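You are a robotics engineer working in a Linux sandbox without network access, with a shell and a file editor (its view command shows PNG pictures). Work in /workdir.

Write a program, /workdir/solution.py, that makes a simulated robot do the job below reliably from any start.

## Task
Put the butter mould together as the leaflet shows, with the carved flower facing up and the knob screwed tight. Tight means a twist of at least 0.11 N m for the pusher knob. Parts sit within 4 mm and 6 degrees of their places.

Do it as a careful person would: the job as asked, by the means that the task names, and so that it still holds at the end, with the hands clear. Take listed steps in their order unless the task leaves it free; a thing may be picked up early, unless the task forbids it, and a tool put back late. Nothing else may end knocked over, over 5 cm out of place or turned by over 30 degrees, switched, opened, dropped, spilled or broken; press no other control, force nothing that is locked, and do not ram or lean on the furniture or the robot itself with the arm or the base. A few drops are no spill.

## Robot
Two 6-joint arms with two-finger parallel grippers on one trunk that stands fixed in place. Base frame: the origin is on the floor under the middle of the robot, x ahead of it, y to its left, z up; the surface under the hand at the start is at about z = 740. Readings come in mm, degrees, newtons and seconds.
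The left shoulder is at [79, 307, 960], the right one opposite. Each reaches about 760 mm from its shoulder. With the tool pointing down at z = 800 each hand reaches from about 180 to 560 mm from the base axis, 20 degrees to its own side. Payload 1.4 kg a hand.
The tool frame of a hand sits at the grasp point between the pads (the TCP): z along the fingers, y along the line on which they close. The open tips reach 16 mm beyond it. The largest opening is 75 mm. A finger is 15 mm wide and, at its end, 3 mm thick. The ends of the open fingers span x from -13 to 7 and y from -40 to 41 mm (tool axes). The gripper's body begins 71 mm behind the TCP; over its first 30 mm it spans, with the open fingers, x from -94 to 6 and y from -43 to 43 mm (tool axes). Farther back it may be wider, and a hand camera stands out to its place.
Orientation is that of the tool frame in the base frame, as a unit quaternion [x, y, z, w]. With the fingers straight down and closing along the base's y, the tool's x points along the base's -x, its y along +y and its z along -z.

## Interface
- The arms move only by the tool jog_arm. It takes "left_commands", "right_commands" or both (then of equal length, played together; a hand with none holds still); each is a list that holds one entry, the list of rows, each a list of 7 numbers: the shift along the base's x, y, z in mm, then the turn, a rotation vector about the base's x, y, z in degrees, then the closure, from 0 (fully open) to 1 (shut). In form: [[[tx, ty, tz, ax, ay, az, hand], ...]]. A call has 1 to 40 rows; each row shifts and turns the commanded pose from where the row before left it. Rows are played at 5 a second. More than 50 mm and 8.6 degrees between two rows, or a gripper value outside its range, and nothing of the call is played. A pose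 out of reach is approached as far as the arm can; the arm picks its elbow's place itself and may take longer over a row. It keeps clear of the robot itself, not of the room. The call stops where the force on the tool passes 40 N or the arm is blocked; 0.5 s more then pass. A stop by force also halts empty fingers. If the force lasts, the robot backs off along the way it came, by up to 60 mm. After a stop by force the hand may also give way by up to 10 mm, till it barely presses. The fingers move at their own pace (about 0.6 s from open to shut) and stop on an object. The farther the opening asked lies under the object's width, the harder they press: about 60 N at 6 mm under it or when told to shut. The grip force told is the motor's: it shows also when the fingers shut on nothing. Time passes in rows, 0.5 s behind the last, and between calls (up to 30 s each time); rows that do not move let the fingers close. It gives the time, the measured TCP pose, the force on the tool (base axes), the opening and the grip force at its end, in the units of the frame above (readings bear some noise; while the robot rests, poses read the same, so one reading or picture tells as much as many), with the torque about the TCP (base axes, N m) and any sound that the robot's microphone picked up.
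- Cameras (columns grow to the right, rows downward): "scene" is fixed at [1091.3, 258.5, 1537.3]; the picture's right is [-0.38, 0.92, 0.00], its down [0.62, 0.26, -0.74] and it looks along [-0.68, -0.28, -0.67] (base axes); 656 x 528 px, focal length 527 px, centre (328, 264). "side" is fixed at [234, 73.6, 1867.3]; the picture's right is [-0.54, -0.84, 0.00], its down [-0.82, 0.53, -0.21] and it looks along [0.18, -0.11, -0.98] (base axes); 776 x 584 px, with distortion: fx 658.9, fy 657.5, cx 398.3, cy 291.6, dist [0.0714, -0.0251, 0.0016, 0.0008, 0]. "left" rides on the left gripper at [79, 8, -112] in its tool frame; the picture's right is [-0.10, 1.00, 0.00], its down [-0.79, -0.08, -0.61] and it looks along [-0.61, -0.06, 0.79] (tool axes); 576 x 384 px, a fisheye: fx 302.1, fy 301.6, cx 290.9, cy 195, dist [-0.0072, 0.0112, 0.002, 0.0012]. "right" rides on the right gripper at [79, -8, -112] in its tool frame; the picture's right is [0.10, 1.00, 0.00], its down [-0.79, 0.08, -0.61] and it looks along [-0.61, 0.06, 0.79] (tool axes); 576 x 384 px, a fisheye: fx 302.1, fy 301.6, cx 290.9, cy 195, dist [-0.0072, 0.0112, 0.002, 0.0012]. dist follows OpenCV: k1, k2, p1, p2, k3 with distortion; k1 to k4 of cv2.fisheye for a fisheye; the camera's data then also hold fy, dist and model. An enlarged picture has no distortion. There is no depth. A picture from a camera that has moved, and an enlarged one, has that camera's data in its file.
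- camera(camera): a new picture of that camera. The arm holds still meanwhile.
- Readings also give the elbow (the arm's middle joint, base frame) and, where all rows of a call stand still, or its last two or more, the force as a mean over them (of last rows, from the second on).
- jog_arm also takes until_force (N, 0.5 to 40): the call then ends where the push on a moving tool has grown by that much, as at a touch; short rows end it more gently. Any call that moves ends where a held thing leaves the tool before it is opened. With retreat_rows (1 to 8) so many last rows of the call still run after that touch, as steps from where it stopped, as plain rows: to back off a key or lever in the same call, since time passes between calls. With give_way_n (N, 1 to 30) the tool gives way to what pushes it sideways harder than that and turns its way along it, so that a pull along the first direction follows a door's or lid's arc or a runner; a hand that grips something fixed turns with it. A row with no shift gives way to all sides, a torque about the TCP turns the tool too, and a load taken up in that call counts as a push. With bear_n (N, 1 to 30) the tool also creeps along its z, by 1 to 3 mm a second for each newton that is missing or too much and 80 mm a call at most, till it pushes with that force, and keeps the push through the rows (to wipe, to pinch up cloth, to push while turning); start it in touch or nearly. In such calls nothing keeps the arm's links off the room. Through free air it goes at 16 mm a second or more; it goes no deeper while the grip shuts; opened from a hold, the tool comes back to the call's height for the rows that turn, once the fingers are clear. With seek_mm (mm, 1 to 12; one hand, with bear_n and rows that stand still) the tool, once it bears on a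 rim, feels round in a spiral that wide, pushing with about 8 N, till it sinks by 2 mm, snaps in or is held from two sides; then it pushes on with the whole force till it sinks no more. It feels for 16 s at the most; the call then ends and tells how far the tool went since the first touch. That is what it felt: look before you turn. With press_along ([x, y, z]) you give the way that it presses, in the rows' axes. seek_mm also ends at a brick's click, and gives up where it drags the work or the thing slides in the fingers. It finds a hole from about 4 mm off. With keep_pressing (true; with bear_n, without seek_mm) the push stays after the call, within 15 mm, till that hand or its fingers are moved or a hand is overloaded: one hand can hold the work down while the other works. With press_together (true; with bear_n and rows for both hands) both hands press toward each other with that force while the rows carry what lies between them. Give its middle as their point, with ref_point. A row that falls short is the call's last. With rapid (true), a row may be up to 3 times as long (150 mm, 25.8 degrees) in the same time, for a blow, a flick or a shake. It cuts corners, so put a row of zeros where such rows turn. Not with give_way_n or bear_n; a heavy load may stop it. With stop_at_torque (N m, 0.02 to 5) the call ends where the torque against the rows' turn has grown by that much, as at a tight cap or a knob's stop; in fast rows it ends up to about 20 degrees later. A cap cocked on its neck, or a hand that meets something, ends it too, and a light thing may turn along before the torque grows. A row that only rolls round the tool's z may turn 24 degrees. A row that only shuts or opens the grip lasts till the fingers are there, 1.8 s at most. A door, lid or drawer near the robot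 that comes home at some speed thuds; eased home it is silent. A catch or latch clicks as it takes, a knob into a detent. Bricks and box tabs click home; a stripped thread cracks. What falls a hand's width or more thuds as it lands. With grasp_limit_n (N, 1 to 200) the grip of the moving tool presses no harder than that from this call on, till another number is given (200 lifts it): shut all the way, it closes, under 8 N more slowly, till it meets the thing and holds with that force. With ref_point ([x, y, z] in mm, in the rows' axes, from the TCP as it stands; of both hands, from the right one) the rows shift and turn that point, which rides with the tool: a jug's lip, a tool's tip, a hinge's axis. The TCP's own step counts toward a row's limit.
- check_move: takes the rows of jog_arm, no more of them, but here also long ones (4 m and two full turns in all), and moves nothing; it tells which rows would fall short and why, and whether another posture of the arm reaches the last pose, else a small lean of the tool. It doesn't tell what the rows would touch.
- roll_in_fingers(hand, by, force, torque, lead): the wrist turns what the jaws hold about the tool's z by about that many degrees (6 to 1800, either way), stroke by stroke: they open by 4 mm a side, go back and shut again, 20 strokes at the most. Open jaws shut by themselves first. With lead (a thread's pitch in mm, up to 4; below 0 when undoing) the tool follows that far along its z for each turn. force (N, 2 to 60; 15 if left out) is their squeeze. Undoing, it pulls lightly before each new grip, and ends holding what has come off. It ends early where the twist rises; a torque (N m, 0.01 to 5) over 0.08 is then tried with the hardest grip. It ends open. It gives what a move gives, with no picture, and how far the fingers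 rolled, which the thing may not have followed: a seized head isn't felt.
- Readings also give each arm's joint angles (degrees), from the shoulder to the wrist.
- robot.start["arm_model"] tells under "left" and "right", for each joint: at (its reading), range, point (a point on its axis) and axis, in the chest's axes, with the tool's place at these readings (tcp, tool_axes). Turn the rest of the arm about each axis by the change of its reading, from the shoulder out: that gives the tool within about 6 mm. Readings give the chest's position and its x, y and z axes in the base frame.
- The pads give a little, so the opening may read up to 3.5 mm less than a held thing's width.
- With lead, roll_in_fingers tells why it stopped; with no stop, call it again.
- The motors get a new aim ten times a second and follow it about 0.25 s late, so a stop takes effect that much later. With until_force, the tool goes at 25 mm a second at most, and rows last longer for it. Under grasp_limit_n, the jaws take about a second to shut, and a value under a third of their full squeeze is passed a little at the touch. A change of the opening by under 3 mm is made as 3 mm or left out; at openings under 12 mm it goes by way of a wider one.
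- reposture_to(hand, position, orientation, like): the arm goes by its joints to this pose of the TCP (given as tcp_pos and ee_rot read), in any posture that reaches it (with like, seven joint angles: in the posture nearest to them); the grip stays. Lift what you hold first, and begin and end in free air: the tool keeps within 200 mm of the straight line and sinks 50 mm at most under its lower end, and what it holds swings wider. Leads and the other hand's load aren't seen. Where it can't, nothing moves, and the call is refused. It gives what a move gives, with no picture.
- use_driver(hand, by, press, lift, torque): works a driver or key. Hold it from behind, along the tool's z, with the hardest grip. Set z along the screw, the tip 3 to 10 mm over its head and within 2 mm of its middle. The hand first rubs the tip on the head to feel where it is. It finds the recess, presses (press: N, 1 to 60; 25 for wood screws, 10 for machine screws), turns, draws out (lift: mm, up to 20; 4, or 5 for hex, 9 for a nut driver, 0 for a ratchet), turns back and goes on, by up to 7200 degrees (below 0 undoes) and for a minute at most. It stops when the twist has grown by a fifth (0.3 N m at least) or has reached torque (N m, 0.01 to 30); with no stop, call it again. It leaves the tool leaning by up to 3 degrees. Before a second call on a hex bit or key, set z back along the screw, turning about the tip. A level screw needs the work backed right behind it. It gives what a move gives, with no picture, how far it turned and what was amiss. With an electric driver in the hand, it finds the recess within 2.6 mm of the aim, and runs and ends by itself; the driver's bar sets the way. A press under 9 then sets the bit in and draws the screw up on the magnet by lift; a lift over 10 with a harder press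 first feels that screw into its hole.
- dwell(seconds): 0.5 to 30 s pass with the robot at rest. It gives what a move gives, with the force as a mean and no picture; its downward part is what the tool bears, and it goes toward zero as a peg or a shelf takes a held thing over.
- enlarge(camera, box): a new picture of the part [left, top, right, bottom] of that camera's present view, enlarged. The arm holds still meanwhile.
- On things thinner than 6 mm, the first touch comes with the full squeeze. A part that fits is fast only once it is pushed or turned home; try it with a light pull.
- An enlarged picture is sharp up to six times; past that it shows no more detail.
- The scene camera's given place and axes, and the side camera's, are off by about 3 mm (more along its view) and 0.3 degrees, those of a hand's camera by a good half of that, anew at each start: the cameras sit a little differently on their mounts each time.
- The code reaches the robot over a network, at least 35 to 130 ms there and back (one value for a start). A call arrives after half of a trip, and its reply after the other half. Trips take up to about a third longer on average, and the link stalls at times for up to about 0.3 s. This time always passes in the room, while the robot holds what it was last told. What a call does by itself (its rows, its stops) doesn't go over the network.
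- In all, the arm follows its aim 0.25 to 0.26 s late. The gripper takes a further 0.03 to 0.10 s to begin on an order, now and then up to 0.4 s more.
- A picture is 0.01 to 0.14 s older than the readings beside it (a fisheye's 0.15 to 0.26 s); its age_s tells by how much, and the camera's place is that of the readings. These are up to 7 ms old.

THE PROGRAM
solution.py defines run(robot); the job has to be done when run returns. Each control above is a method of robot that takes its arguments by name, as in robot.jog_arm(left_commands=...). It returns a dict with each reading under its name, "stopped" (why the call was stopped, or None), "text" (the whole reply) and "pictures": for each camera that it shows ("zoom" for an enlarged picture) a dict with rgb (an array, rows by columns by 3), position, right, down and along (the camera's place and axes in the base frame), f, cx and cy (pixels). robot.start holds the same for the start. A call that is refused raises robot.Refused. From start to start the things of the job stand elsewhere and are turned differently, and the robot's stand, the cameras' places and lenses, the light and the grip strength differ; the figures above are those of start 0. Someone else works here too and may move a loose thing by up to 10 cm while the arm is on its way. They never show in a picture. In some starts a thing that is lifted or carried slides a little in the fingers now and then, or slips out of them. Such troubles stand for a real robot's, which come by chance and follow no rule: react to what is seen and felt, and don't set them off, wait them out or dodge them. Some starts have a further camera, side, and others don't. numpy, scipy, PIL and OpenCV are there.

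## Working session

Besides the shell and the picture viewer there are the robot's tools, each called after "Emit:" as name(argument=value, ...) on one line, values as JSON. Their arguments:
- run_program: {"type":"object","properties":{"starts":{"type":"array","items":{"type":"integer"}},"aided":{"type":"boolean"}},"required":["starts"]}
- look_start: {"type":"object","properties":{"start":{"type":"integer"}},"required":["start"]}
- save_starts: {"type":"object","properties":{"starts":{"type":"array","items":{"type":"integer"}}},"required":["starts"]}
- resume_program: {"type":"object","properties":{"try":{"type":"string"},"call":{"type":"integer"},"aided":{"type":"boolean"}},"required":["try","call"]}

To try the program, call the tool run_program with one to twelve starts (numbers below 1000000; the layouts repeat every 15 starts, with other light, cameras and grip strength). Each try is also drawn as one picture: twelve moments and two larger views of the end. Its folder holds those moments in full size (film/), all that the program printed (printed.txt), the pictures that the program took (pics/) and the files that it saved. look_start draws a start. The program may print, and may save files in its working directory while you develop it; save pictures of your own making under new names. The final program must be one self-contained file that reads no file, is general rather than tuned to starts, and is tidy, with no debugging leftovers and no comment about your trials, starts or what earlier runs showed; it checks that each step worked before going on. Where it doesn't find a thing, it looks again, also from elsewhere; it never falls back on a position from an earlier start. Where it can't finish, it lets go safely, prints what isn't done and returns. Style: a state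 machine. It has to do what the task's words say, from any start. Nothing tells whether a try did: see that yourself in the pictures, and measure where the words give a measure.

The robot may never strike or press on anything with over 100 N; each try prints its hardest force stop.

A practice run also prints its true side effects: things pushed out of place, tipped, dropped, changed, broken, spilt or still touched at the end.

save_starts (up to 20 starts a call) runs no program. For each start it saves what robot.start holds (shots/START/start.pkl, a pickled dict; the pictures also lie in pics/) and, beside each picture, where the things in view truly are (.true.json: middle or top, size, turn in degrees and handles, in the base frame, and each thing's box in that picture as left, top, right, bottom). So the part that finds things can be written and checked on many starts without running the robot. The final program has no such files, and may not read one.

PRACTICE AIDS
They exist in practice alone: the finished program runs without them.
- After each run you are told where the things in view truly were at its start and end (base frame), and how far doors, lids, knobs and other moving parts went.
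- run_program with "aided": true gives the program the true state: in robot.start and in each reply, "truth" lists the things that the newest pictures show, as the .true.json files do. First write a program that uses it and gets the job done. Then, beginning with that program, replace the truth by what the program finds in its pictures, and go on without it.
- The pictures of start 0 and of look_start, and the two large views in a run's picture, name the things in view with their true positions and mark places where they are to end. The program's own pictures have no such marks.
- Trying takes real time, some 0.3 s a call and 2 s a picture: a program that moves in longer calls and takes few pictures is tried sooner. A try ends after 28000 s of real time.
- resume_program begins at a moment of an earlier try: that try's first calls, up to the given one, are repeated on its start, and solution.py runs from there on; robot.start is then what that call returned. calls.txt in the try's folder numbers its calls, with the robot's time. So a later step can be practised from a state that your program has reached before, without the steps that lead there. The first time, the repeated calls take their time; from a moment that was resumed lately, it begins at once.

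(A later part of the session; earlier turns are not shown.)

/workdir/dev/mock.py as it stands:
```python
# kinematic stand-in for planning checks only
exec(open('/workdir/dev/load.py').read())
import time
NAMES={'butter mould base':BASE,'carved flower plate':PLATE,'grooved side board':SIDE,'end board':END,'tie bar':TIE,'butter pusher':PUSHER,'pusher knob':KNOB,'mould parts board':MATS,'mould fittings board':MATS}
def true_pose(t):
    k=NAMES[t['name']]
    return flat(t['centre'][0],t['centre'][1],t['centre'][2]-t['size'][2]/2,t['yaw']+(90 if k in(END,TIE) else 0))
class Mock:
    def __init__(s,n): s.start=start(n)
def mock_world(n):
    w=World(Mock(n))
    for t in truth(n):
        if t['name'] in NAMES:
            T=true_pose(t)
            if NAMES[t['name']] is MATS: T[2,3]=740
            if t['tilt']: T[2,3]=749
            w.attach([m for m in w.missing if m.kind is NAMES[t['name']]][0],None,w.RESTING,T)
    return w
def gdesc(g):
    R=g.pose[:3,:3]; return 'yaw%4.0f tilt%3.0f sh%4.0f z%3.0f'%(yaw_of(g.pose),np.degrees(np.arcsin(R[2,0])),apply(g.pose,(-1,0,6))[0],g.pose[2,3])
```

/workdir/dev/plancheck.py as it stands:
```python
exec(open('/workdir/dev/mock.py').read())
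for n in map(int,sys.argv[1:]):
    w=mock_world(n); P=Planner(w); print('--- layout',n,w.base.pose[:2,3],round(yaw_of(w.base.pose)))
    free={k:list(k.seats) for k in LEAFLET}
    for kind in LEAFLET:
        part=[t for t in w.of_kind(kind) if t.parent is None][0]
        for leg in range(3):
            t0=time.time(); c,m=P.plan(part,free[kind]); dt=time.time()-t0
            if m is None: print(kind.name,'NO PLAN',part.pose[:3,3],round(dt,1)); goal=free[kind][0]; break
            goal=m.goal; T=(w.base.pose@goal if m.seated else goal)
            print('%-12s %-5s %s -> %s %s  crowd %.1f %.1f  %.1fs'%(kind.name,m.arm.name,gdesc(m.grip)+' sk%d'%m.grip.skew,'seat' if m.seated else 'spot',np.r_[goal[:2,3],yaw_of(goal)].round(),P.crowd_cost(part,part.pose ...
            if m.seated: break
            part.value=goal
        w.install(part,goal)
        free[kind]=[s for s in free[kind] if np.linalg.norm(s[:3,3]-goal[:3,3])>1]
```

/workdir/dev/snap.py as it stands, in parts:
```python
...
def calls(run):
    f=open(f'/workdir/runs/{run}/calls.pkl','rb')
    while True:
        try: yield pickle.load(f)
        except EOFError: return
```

View /workdir/runs/016_start0/film.png

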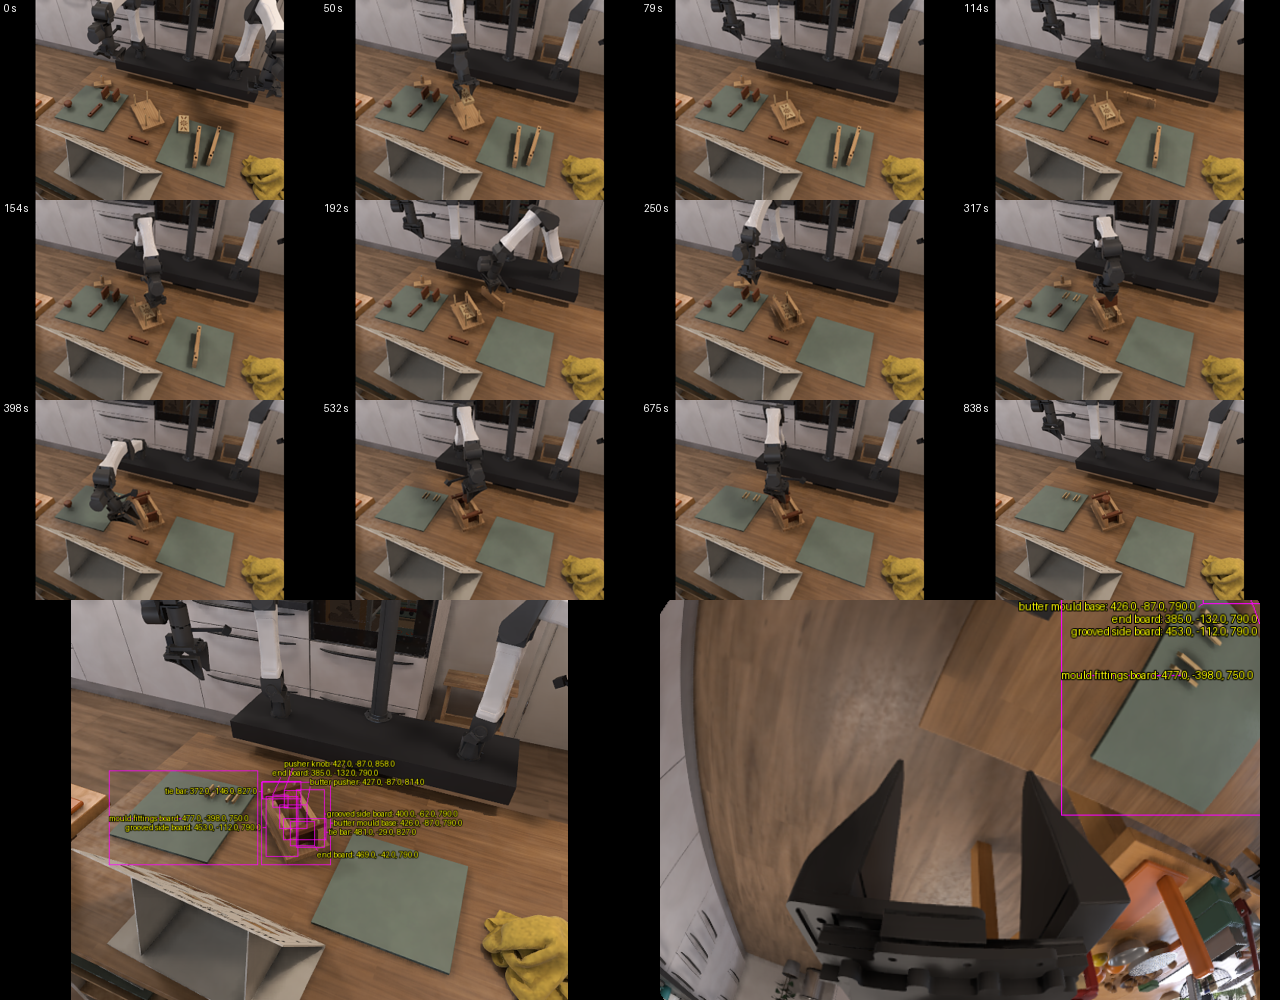

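```bash
cd /workdir; cat runs/016_start0/printed.txt; grep -E '^==|MISHAP|FOUND' runs/016_start0/log.txt | cut -c1-170 | awk '{printf "%s; ", $2" "$3" "$4" "$5} END{print ""}'; echo; grep -E '^==|MISHAP|FOUND' runs/016_start3/log.txt | tail -14 | cut -c1-400; grep FOUND runs/016_start3/log.txt
```

```text
Done.
survey fitted=0 n=0 real=0; [('base ', np.float64(0.72), [428.0,; choose fitted=0 n=8 real=44; approach fitted=0 n=8 real=44; grasp fitted=0 n=10 real=74; lift fitted=0 n=15 real=85; carry fitted=0 n=17 real=91; align fitted=0 n=20 real=104; insert fitted=0 n=25 real=123; release fitted=0 n=29 real=142; inspect fitted=1 n=31 real=147; choose fitted=1 n=32 real=150; approach fitted=1 n=32 real=152; grasp fitted=1 n=35 real=164; lift fitted=1 n=40 real=176; carry fitted=1 n=42 real=181; put_down fitted=1 n=44 real=192; release fitted=1 n=48 real=205; choose fitted=1 n=50 real=209; approach fitted=1 n=50 real=210; grasp fitted=1 n=53 real=225; lift fitted=1 n=58 real=235; carry fitted=1 n=60 real=240; align fitted=1 n=63 real=249; insert fitted=1 n=66 real=259; release fitted=1 n=72 real=287; inspect fitted=2 n=74 real=293; choose fitted=2 n=75 real=295; approach fitted=2 n=75 real=295; grasp fitted=2 n=78 real=310; lift fitted=2 n=83 real=324; carry fitted=2 n=85 real=330; put_down fitted=2 n=87 real=349; release fitted=2 n=91 real=366; choose fitted=2 n=93 real=370; approach fitted=2 n=93 real=370; grasp fitted=2 n=96 real=390; lift fitted=2 n=101 real=403; carry fitted=2 n=103 real=408; align fitted=2 n=106 real=422; insert fitted=2 n=111 real=442; release fitted=2 n=117 real=479; inspect fitted=3 n=119 real=486; choose fitted=3 n=120 real=489; approach fitted=3 n=120 real=492; grasp fitted=3 n=123 real=504; lift fitted=3 n=128 real=515; carry fitted=3 n=130 real=520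; align fitted=3 n=133 real=533; insert fitted=3 n=143 real=570; release fitted=3 n=151 real=619; inspect fitted=4 n=153 real=627; choose fitted=4 n=155 real=633; approach fitted=4 n=155 real=634; grasp fitted=4 n=157 real=641; lift fitted=4 n=162 real=653; carry fitted=4 n=164 real=658; align fitted=4 n=167 real=675; insert fitted=4 n=174 real=703; release fitted=4 n=182 real=748; inspect fitted=5 n=184 real=755; choose fitted=5 n=186 real=761; approach fitted=5 n=186 real=764; grasp fitted=5 n=188 real=775; lift fitted=5 n=193 real=786; carry fitted=5 n=195 real=791; align fitted=5 n=198 real=804; insert fitted=5 n=205 real=831; release fitted=5 n=209 real=854; inspect fitted=6 n=211 real=864; choose fitted=6 n=212 real=866; approach fitted=6 n=212 real=868; grasp fitted=6 n=214 real=877; lift fitted=6 n=221 real=892; carry fitted=6 n=223 real=897; align fitted=6 n=227 real=926; insert fitted=6 n=234 real=953; release fitted=6 n=239 real=981; inspect fitted=7 n=241 real=992; choose fitted=7 n=242 real=994; approach fitted=7 n=242 real=995; grasp fitted=7 n=245 real=1010; lift fitted=7 n=250 real=1021; carry fitted=7 n=252 real=1026; align fitted=7 n=256 real=1050; insert fitted=7 n=261 real=1070; release fitted=7 n=265 real=1091; inspect fitted=8 n=267 real=1099; choose fitted=8 n=268 real=1101; approach fitted=8 n=268 real=1102; grasp fitted=8 n=270 real=1110; lift fitted=8 n=275 real=1122; carry fitted=8 n=277 real=1127; align fitted=8 n=280 real=1143; thread fitted=8 n=285 real=1164; release fitted=8 n=289 real=1213; inspect fitted=9 n=291 real=1227; choose fitted=9 n=292 real=1230; reach_knob fitted=9 n=292 real=1230; screw fitted=9 n=296 real=1248; screw fitted=9 n=302 real=1293; screw fitted=9 n=308 real=1353; screw fitted=9 n=314 real=1418; screw fitted=9 n=320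 real=1467; screw fitted=9 n=327 real=1521; screw fitted=9 n=334 real=1587; screw fitted=9 n=340 real=1663; screw fitted=9 n=347 real=1780; tighten fitted=9 n=353 real=1871; screw fitted=9 n=354 real=1911; tighten fitted=9 n=360 real=1938; release fitted=9 n=363 real=1950; inspect fitted=9 n=365 real=1960; choose fitted=9 n=366 real=1963; finish fitted=9 n=366 real=1963; 

== choose fitted=5 n=190 real=785 
== search fitted=5 n=190 real=785 
  FOUND [('tie b', np.float64(0.85), [608.0, -347.0, 749.0])] missing []
== choose fitted=5 n=193 real=792 
== approach fitted=5 n=193 real=795 ('tie bar', 'right', 'yaw180 tilt-28 sh8 z20 skew0', 'seat', array([ 80.,   0., -90.]))
== grasp fitted=5 n=195 real=804 
== lift fitted=5 n=200 real=814 
== carry fitted=5 n=202 real=819 
== align fitted=5 n=205 real=833 
== insert fitted=5 n=210 real=852 
== release fitted=5 n=214 real=874 
== inspect fitted=6 n=216 real=881 
== choose fitted=6 n=217 real=884 
== give_up fitted=6 n=217 real=885 
  FOUND [('base ', np.float64(0.7), [405.0, -137.0, 740.0]), ('mat', 0, [554.0, 153.0, 740.0]), ('mat', 0, [560.0, -446.0, 740.0]), ('flowe', np.float64(0.89), [475.0, 58.0, 749.0]), ('side ', np.float64(0.85), [621.0, 126.0, 749.0]), ('side ', np.float64(0.87), [557.0, 238.0, 749.0]), ('end b', np.float64(0.8), [470.0, -414.0, 749.0]), ('end b', np.float64(0.79), [471.0, -345.0, 749.0]), ('tie b', np.float64(0.8), [672.0, -100.0, 740.0]), ('tie b', np.float64(0.79), [597.0, -435.0, 749.0]), ('pushe', np.float64(0.78), [444.0, -502.0, 749.0]), ('knob', np.float64(0.72), [626.0, -520.0, 749.0])] missing []
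  FOUND [('tie b', np.float64(0.85), [608.0, -347.0, 749.0])] missing []
```

```bash
cd /workdir; awk '/== thread/,/== reach_knob/' runs/016_start0/log.txt | cut -c1-260; awk '/n=347 real/,0' runs/016_start0/log.txt | cut -c1-330
```

```text
== thread fitted=8 n=285 real=1164 
   #286 jog_arm r 26 rows [ 1.1 -0.7 -5.8  0.1 -0.8 -0.1]  t 532.0 p [423.5, -85.8, 873.5] F [-3.2, -2.4, 1.3] w 39.4 60.3  
   #287 jog_arm r 26 rows [   6.6    1.3    0.1    2.4    1.5 -180.4] {'bear_n': 4, 'press_along': [0, 0, -1], 'stop_at_torque': 0.16} t 539.0 p [429.5, -84.9, 871.8] F [4.9, 1.6, 6.8] w 39.4 59.5  
     @289 ri+sc       base b 0.69/2 d [-0.1  0.2  0.  -0.1  0.  -0.1] err[ 6.9 -3.1  0.3] y-0 t0/0 1.8s
     @289 ri+sc       knob   0.78/2 d [ 0.3  0.  -0.2 -0.1  0.1  0. ] err[ 6.5 -3.1 -0.3] y0 t0/0 0.6s
  misfit [7.7 0.1 0.4] [  -0.1    0.1    7.7    0.1    0.7 -179.5] true [ 0.2 -0.4  8.2]
== release fitted=8 n=289 real=1213 
   #290 jog_arm r 4 rows [0. 0. 0. 0. 0. 0.] {'grasp_limit_n': 200} t 543.2 p [429.8, -84.0, 870.5] F [3.0, 0.7, 0.8] w 60.5 0.1  
  misfit [6.3 1.  0.4] [   0.9    0.4    6.3    0.5    0.5 -179.8] true [ 0.2 -0.4  8.2]
   #291 jog_arm r 7 rows [-0.1 -0.1 45.8 -0.   0.1  0. ]  t 545.2 p [431.9, -83.7, 913.3] F [-1.6, 0.0, -1.8] w 60.5 0.0  
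== inspect fitted=9 n=291 real=1227 
     @292 ri          base b 0.63/1 d [-0.4  0.1  0.   0.  -0.   0.1] err[ 6.5 -3.1  0.3] y-0 t0/0 1.6s
     @292 ri          knob   0.72/1 d [-0.   0.1  0.1 -0.   0.  -0. ] err[ 6.6 -3.4 -0.8] y-0 t0/0 0.1s
== choose fitted=9 n=292 real=1230 
== reach_knob fitted=9 n=292 real=1230 
== screw fitted=9 n=347 real=1780 
   #348 jog_arm r 4 rows [0. 0. 0. 0. 0. 0.] {'grasp_limit_n': 200} t 764.5 p [427.6, -87.8, 852.6] F [0.2, -1.3, 2.0] w 59.7 0.1  
   #349 jog_arm r 31 rows [ -4.3   0.4  14.1  -3.6  -0.3 232.3]  t 771.4 p [424.0, -87.9, 864.7] F [3.8, 3.0, -0.4] w 59.7 0.1  
     @350 ri          base b 0.71/1 d [ 0.1 -0.1  0.   0.   0.  -0.1] err[ 6.9 -3.8  0.3] y-0 t0/0 0.7s
   #351 jog_arm r 7 rows [0. 0. 0. 0. 0. 0.] {'grasp_limit_n': 14} t 775.6 p [424.4, -87.4, 866.1] F [0.6, -0.1, -0.8] w 40.6 15.7  
   #352 jog_arm r 40 rows [   0.7    4.2   -1.9    1.2    1.4 -120.3] {'bear_n': 5, 'press_along': [0, 0, -1], 'stop_at_torque': 0.1} t 790.3 p [426.4, -84.1, 863.4] F [-0.8, -1.2, 6.3] w 40.6 15.4  
   #353 jog_arm r 39 rows [   3.    -3.8    1.3    1.6    0.5 -110.9] {'bear_n': 5, 'press_along': [0, 0, -1], 'stop_at_torque': 0.1} t 796.2 p [428.2, -84.6, 863.4] F [-5.3, -3.6, -0.3] w 40.6 15.5 stopped in row 17 (right hand): the torque grew by the amount asked; the commanded pose is now the measured one stopped in row 17 (
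== tighten fitted=9 n=353 real=1871 
   #354 jog_arm r 27 rows [  0.9  -1.8   1.9   0.2   0.9 -30.1] {'bear_n': 8, 'press_along': [0, 0, -1], 'stop_at_torque': 0.16} t 807.0 p [427.6, -84.9, 836.6] F [0.9, -0.9, 9.0] w 37.1 10.5  
== screw fitted=9 n=354 real=1911 
   #355 jog_arm r 4 rows [0. 0. 0. 0. 0. 0.] {'grasp_limit_n': 200} t 808.6 p [427.4, -86.8, 833.0] F [-0.2, -0.2, 0.8] w 60.1 0.0  
   #356 jog_arm r 27 rows [ -4.   -1.1  32.7  -3.6  -0.9 192.3]  t 814.6 p [423.2, -88.5, 862.4] F [3.1, 3.0, -0.1] w 60.1 0.0  
     @357 ri          base b 0.71/1 d [-0.  -0.1  0.   0.   0.   0. ] err[ 6.9 -3.9  0.3] y-0 t0/0 0.8s
   #358 jog_arm r 4 rows [-0.5  1.1  2.2 -0.4  0.3 -0.3]  t 817.0 p [423.9, -85.9, 866.2] F [-3.4, -2.3, -1.2] w 60.1 0.1  
   #359 jog_arm r 7 rows [0. 0. 0. 0. 0. 0.] {'grasp_limit_n': 14} t 820.3 p [423.2, -86.6, 865.2] F [-1.2, 0.2, 0.1] w 41.0 10.5  
   #360 jog_arm r 40 rows [   3.9    3.2   -0.1    1.4    0.1 -120.1] {'bear_n': 5, 'press_along': [0, 0, -1], 'stop_at_torque': 0.1} t 822.2 p [424.5, -88.3, 863.3] F [4.2, 3.4, 2.7] w 39.8 15.2 stopped in row 5 (right hand): the torque grew by the amount asked; the commanded pose is now the measured one stopped in row 5 (right
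== tighten fitted=9 n=360 real=1938 
   #361 jog_arm r 27 rows [ -1.8   3.    0.7   1.2   1.2 -30. ] {'bear_n': 8, 'press_along': [0, 0, -1], 'stop_at_torque': 0.16} t 824.4 p [425.3, -88.9, 862.3] F [0.4, 0.6, 2.1] w 40.2 14.7 stopped in row 4 (right hand): the torque grew by the amount asked; the commanded pose is now the measured one stopped in row 4 (right hand
     @363 ri+sc       base b 0.67/2 d [1.1 0.6 0.  0.  0.  0. ] err[ 8.  -3.4  0.4] y-0 t0/0 1.6s
== release fitted=9 n=363 real=1950 
   #364 jog_arm r 4 rows [0. 0. 0. 0. 0. 0.] {'grasp_limit_n': 200} t 827.8 p [424.6, -88.6, 861.6] F [0.4, -0.1, 0.8] w 60.1 0.1  
   #365 jog_arm r 7 rows [ 0.3  0.3 46.6  0.1 -0.2  0. ]  t 829.8 p [425.3, -87.4, 906.0] F [3.6, 2.8, 0.2] w 60.1 0.0  
== inspect fitted=9 n=365 real=1960 
     @366 ri          base b 0.64/1 d [-0. -0. -0. -0. -0. -0.] err[ 8.  -3.4  0.4] y-0 t0/0 0.8s
     @366 ri          knob   0.69/1 d [-0.   0.  -0.1 -0.  -0.   0. ] err[ 7.5 -2.9 -0.2] y0 t0/0 0.1s
== choose fitted=9 n=366 real=1963 
== finish fitted=9 n=366 real=1963 
   #367 jog_arm r 32 rows [-296.2 -435.5   91.4    0.4   -1.9 -204.4]  t 838.0 p [129.6, -525.0, 997.4] F [1.2, -2.4, -0.4] w 60.1 0.0  
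     @368 si          base b 0.55/1 d [-0.5 -0.   0.1 -0.1 -0.  -0. ] err[ 7.5 -3.3  0.5] y-0 t0/0 0.7s
```

```bash
cd /workdir; (timeout 560 python3 dev/plancheck.py 0 1 2 3 4 5 7 > /tmp/p1.txt 2>&1 &  timeout 560 python3 dev/plancheck.py 9 10 11 12 13 18 29 > /tmp/p2.txt 2>&1; wait); grep -hE 'layout|NO PLAN|sk-?[1-9]|tilt-4[27]|tilt 4' /tmp/p1.txt /tmp/p2.txt
```

```text
--- layout 0 [426. -87.] -133
tie bar      right yaw 180 tilt-47 sh   0 z 19 sk-15 -> seat [80.  0. 90.]  crowd 0.0 1.4  1.6s
--- layout 1 [ 358. -139.] 1
tie bar      left  yaw  -0 tilt-47 sh   0 z 19 sk0 -> seat [-80.   0.  90.]  crowd 0.0 1.4  1.7s
tie bar      right yaw 180 tilt-47 sh   0 z 19 sk-30 -> spot [320.   0. -30.]  crowd 0.0 0.0  1.2s
--- layout 2 [ 395. -126.] 13
tie bar      right yaw  -0 tilt-42 sh   0 z 20 sk-15 -> seat [-80.   0. -90.]  crowd 0.3 1.4  2.9s
--- layout 3 [ 401. -139.] -152
tie bar      right yaw  -0 tilt-47 sh   0 z 19 sk45 -> spot [ 280.    0. -120.]  crowd 0.0 0.0  1.6s
--- layout 4 [ 371. -178.] -178
side board   left  yaw  -0 tilt-42 sh   0 z 47 sk0 -> seat [  0. -36.   0.]  crowd 0.0 0.0  0.2s
tie bar      right yaw 180 tilt 28 sh   0 z 21 sk30 -> seat [80.  0. 90.]  crowd 0.0 1.4  1.3s
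--- layout 5 [ 393. -108.] -154
--- layout 7 [ 395. -190.] 118
side board   left  yaw  -0 tilt-42 sh   0 z 47 sk0 -> seat [  0. -36.   0.]  crowd 0.1 0.0  0.2s
side board   left  yaw 180 tilt-42 sh   0 z 47 sk0 -> seat [  0.  36. 180.]  crowd 0.0 0.0  0.2s
tie bar      right yaw  -0 tilt-42 sh   0 z 20 sk0 -> seat [-80.   0.  90.]  crowd 0.0 1.4  0.9s
tie bar      right yaw  -0 tilt-47 sh   0 z 19 sk15 -> seat [80.  0. 90.]  crowd 0.0 1.4  1.1s
--- layout 9 [ 366. -194.] 144
side board   left  yaw 180 tilt-42 sh   0 z 47 sk0 -> seat [  0.  36. 180.]  crowd 0.0 0.0  0.7s
tie bar      right yaw  -0 tilt-42 sh   0 z 20 sk0 -> seat [-80.   0.  90.]  crowd 0.0 1.4  1.0s
--- layout 10 [ 351. -179.] 89
side board   left  yaw  -0 tilt-42 sh   0 z 47 sk0 -> seat [  0. -36.   0.]  crowd 0.0 0.0  0.2s
tie bar      right yaw  -0 tilt-42 sh   0 z 20 sk-15 -> seat [-80.   0.  90.]  crowd 0.0 1.4  1.5s
knob         right yaw-120 tilt-47 sh   0 z 27 sk0 -> spot [320.   0. -90.]  crowd 0.0 0.0  1.8s
--- layout 11 [ 311. -142.] 4
--- layout 12 [ 334. -175.] -28
tie bar      right yaw 180 tilt-47 sh   0 z 19 sk30 -> seat [80.  0. 90.]  crowd 0.2 1.4  1.2s
--- layout 13 [ 307. -181.] 12
tie bar      right yaw  -0 tilt 20 sh   0 z 21 sk-30 -> seat [80.  0. 90.]  crowd 0.0 1.4  1.5s
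--- layout 18 [ 401. -139.] -152
tie bar      right yaw  -0 tilt-47 sh   0 z 19 sk45 -> spot [ 280.    0. -120.]  crowd 0.0 0.0  1.6s
--- layout 29 [415. -98.] -150
tie bar      right yaw  -0 tilt-35 sh   0 z 20 sk15 -> seat [ 80.   0. -90.]  crowd 0.6 1.4  2.9s
tie bar NO PLAN [ 718. -330.  749.] 0.9
```

```bash
cd /workdir; cat dev/calls.py; python3 - <<'EOF'
import pickle
f=open('/workdir/runs/016_start0/calls.pkl','rb'); n=-1
from scipy.spatial.transform import Rotation as R
import numpy as np
while True:
    try: name,kw,r=pickle.load(f)
    except EOFError: break
    n+=1
    if n>=338 and name=='jog_arm':
        k=[t for t in r.get('truth',[]) if t['name']=='pusher knob']
        M=R.from_quat(r['right_ee_rot']).as_matrix()
        print(n,r['right_moment'],r['right_force'],r['right_joint angles'][-1],r['right_finger_force'],k[0]['yaw'] if k else '', k[0]['centre'] if k else '')
        if n in(353,361): print(r['text'][:1500])
EOF
```

```text
def load_calls(run):
    import glob
    f=open(glob.glob(f'/workdir/runs/{run}*')[0]+'/calls.pkl','rb'); out=[]
    while True:
        try: out.append(pickle.load(f))
        except EOFError: return out
def reading(r,h): return frame(r[h+'_tcp_pos'],Rotation.from_quat(r[h+'_ee_rot']).as_matrix())
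338 [-0.01, 0.02, 0.05] [3.6, 1.5, -1.0] -108.6 0.0 -9.0 [427.0, -86.0, 860.0]
339 [-0.03, -0.04, 0.01] [-2.5, -2.3, -0.2] -108.3 10.4 -9.0 [426.0, -88.0, 862.0]
340 [0.05, 0.04, 0.07] [-2.9, -1.8, 5.3] 108.1 16.1 121.0 [426.0, -87.0, 859.0]
341 [0.04, 0.03, 0.01] [-0.6, -1.1, 0.9] 108.1 0.0 121.0 [426.0, -87.0, 860.0]
342 [-0.01, 0.01, -0.03] [4.0, 2.1, -0.6] -103.8 0.0 121.0 [426.0, -87.0, 860.0]
344 [-0.04, 0.0, -0.04] [2.0, 0.6, -0.3] -104.2 0.0 121.0 [426.0, -87.0, 860.0]
345 [0.02, -0.04, 0.01] [-3.4, -1.9, -0.8] -104.2 8.9 121.0 [427.0, -86.0, 861.0]
346 [-0.05, -0.08, 0.06] [-6.2, -2.1, 5.5] 9.1 13.0 9.0 [427.0, -87.0, 859.0]
347 [0.0, 0.04, 0.09] [2.5, -1.0, 7.6] 111.8 15.6 -99.0 [426.0, -87.0, 859.0]
348 [0.02, 0.05, 0.03] [0.2, -1.3, 2.0] 112.0 0.1 -99.0 [426.0, -87.0, 859.0]
349 [-0.07, 0.01, -0.05] [3.8, 3.0, -0.4] -108.1 0.1 -99.0 [426.0, -87.0, 859.0]
351 [0.02, -0.07, -0.04] [0.6, -0.1, -0.8] -108.4 15.7 -99.0 [427.0, -86.0, 859.0]
352 [0.01, -0.05, 0.09] [-0.8, -1.2, 6.3] 5.6 15.4 141.0 [427.0, -87.0, 858.0]
353 [0.02, 0.03, 0.0] [-5.3, -3.6, -0.3] 47.7 15.5 95.0 [427.0, -87.0, 859.0]
clock: 796.2
left_tcp_pos: [127.4, 500.5, 999.4]
left_ee_rot: [-0.574, 0.817, -0.008, -0.049]
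left_force: [-0.2, 0.5, -0.1]
left_moment: [0.0, -0.02, -0.01]
left_width: 23.4
left_finger_force: 0.2
left_joint angles: [-69.7, 1.1, 0.0, 100.3, 83.8, 92.4, 0.6]
left_elbow: [68.8, 322.8, 1224.0]
right_tcp_pos: [428.2, -84.6, 863.4]
right_ee_rot: [0.187, 0.982, 0.005, 0.012]
right_force: [-5.3, -3.6, -0.3]
right_moment: [0.02, 0.03, 0.0]
right_width: 40.6
right_finger_force: 15.5
right_joint angles: [26.1, 43.3, 0.0, 71.3, 63.9, 90.4, 47.7]
right_elbow: [240.0, -212.0, 1152.0]
right joints allow a turn about the tool's z of: [70.0, -170.0]
chest position: [0.0, -0.1, 960.0]
chest axes: [[1.0, 0.0, 0.0], [0.0, 1.0, 0.0], [0.0, 0.0, 1.0]]
stopped in row 17 (right hand): the torque grew by the amount asked; the commanded pose is now the measured one
354 [-0.08, 0.03, 0.14] [0.9, -0.9, 9.0] 74.7 10.5 90.0 [427.0, -87.0, 858.0]
355 [0.0, 0.06, 0.04] [-0.2, -0.2, 0.8] 75.7 0.0 90.0 [427.0, -87.0, 858.0]
356 [-0.01, -0.02, -0.05] [3.1, 3.0, -0.1] -104.3 0.0 90.0 [427.0, -87.0, 858.0]
358 [0.0, -0.01, -0.01] [-3.4, -2.3, -1.2] -104.2 0.1 90.0 [427.0, -87.0, 858.0]
359 [-0.03, -0.01, -0.02] [-1.2, 0.2, 0.1] -104.2 10.5 90.0 [427.0, -87.0, 858.0]
360 [0.04, 0.08, -0.04] [4.2, 3.4, 2.7] -95.1 15.2 90.0 [427.0, -87.0, 858.0]
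361 [0.02, -0.05, 0.03] [0.4, 0.6, 2.1] -93.2 14.7 89.0 [427.0, -87.0, 858.0]
clock: 824.4
left_tcp_pos: [127.4, 500.5, 999.4]
left_ee_rot: [-0.574, 0.817, -0.008, -0.049]
left_force: [-0.3, -0.3, 0.5]
left_moment: [0.02, 0.0, 0.01]
left_width: 23.4
left_finger_force: 0.0
left_joint angles: [-69.7, 1.1, 0.0, 100.3, 83.8, 92.4, 0.6]
left_elbow: [68.8, 322.8, 1224.0]
right_tcp_pos: [425.3, -88.9, 862.3]
right_ee_rot: [0.905, -0.426, 0.012, -0.002]
right_force: [0.4, 0.6, 2.1]
right_moment: [0.02, -0.05, 0.03]
right_width: 40.2
right_finger_force: 14.7
right_joint angles: [36.4, 35.2, 0.0, 85.7, 58.3, 91.0, -93.2]
right_elbow: [198.1, -197.9, 1176.0]
right joints allow a turn about the tool's z of: [220.0, -20.0]
chest position: [0.0, -0.1, 960.0]
chest axes: [[1.0, 0.0, 0.0001], [0.0, 1.0, 0.0], [-0.0001, 0.0, 1.0]]
stopped in row 4 (right hand): the torque grew by the amount asked; the commanded pose is now the measured one
364 [-0.02, -0.02, -0.01] [0.4, -0.1, 0.8] -93.2 0.1 89.0 [427.0, -87.0, 858.0]
365 [0.01, 0.0, 0.03] [3.6, 2.8, 0.2] -93.2 0.0 89.0 [427.0, -87.0, 858.0]
367 [-0.01, 0.02, 0.02] [1.2, -2.4, -0.4] 1.8 0.0 89.0 [427.0, -87.0, 858.0]
```

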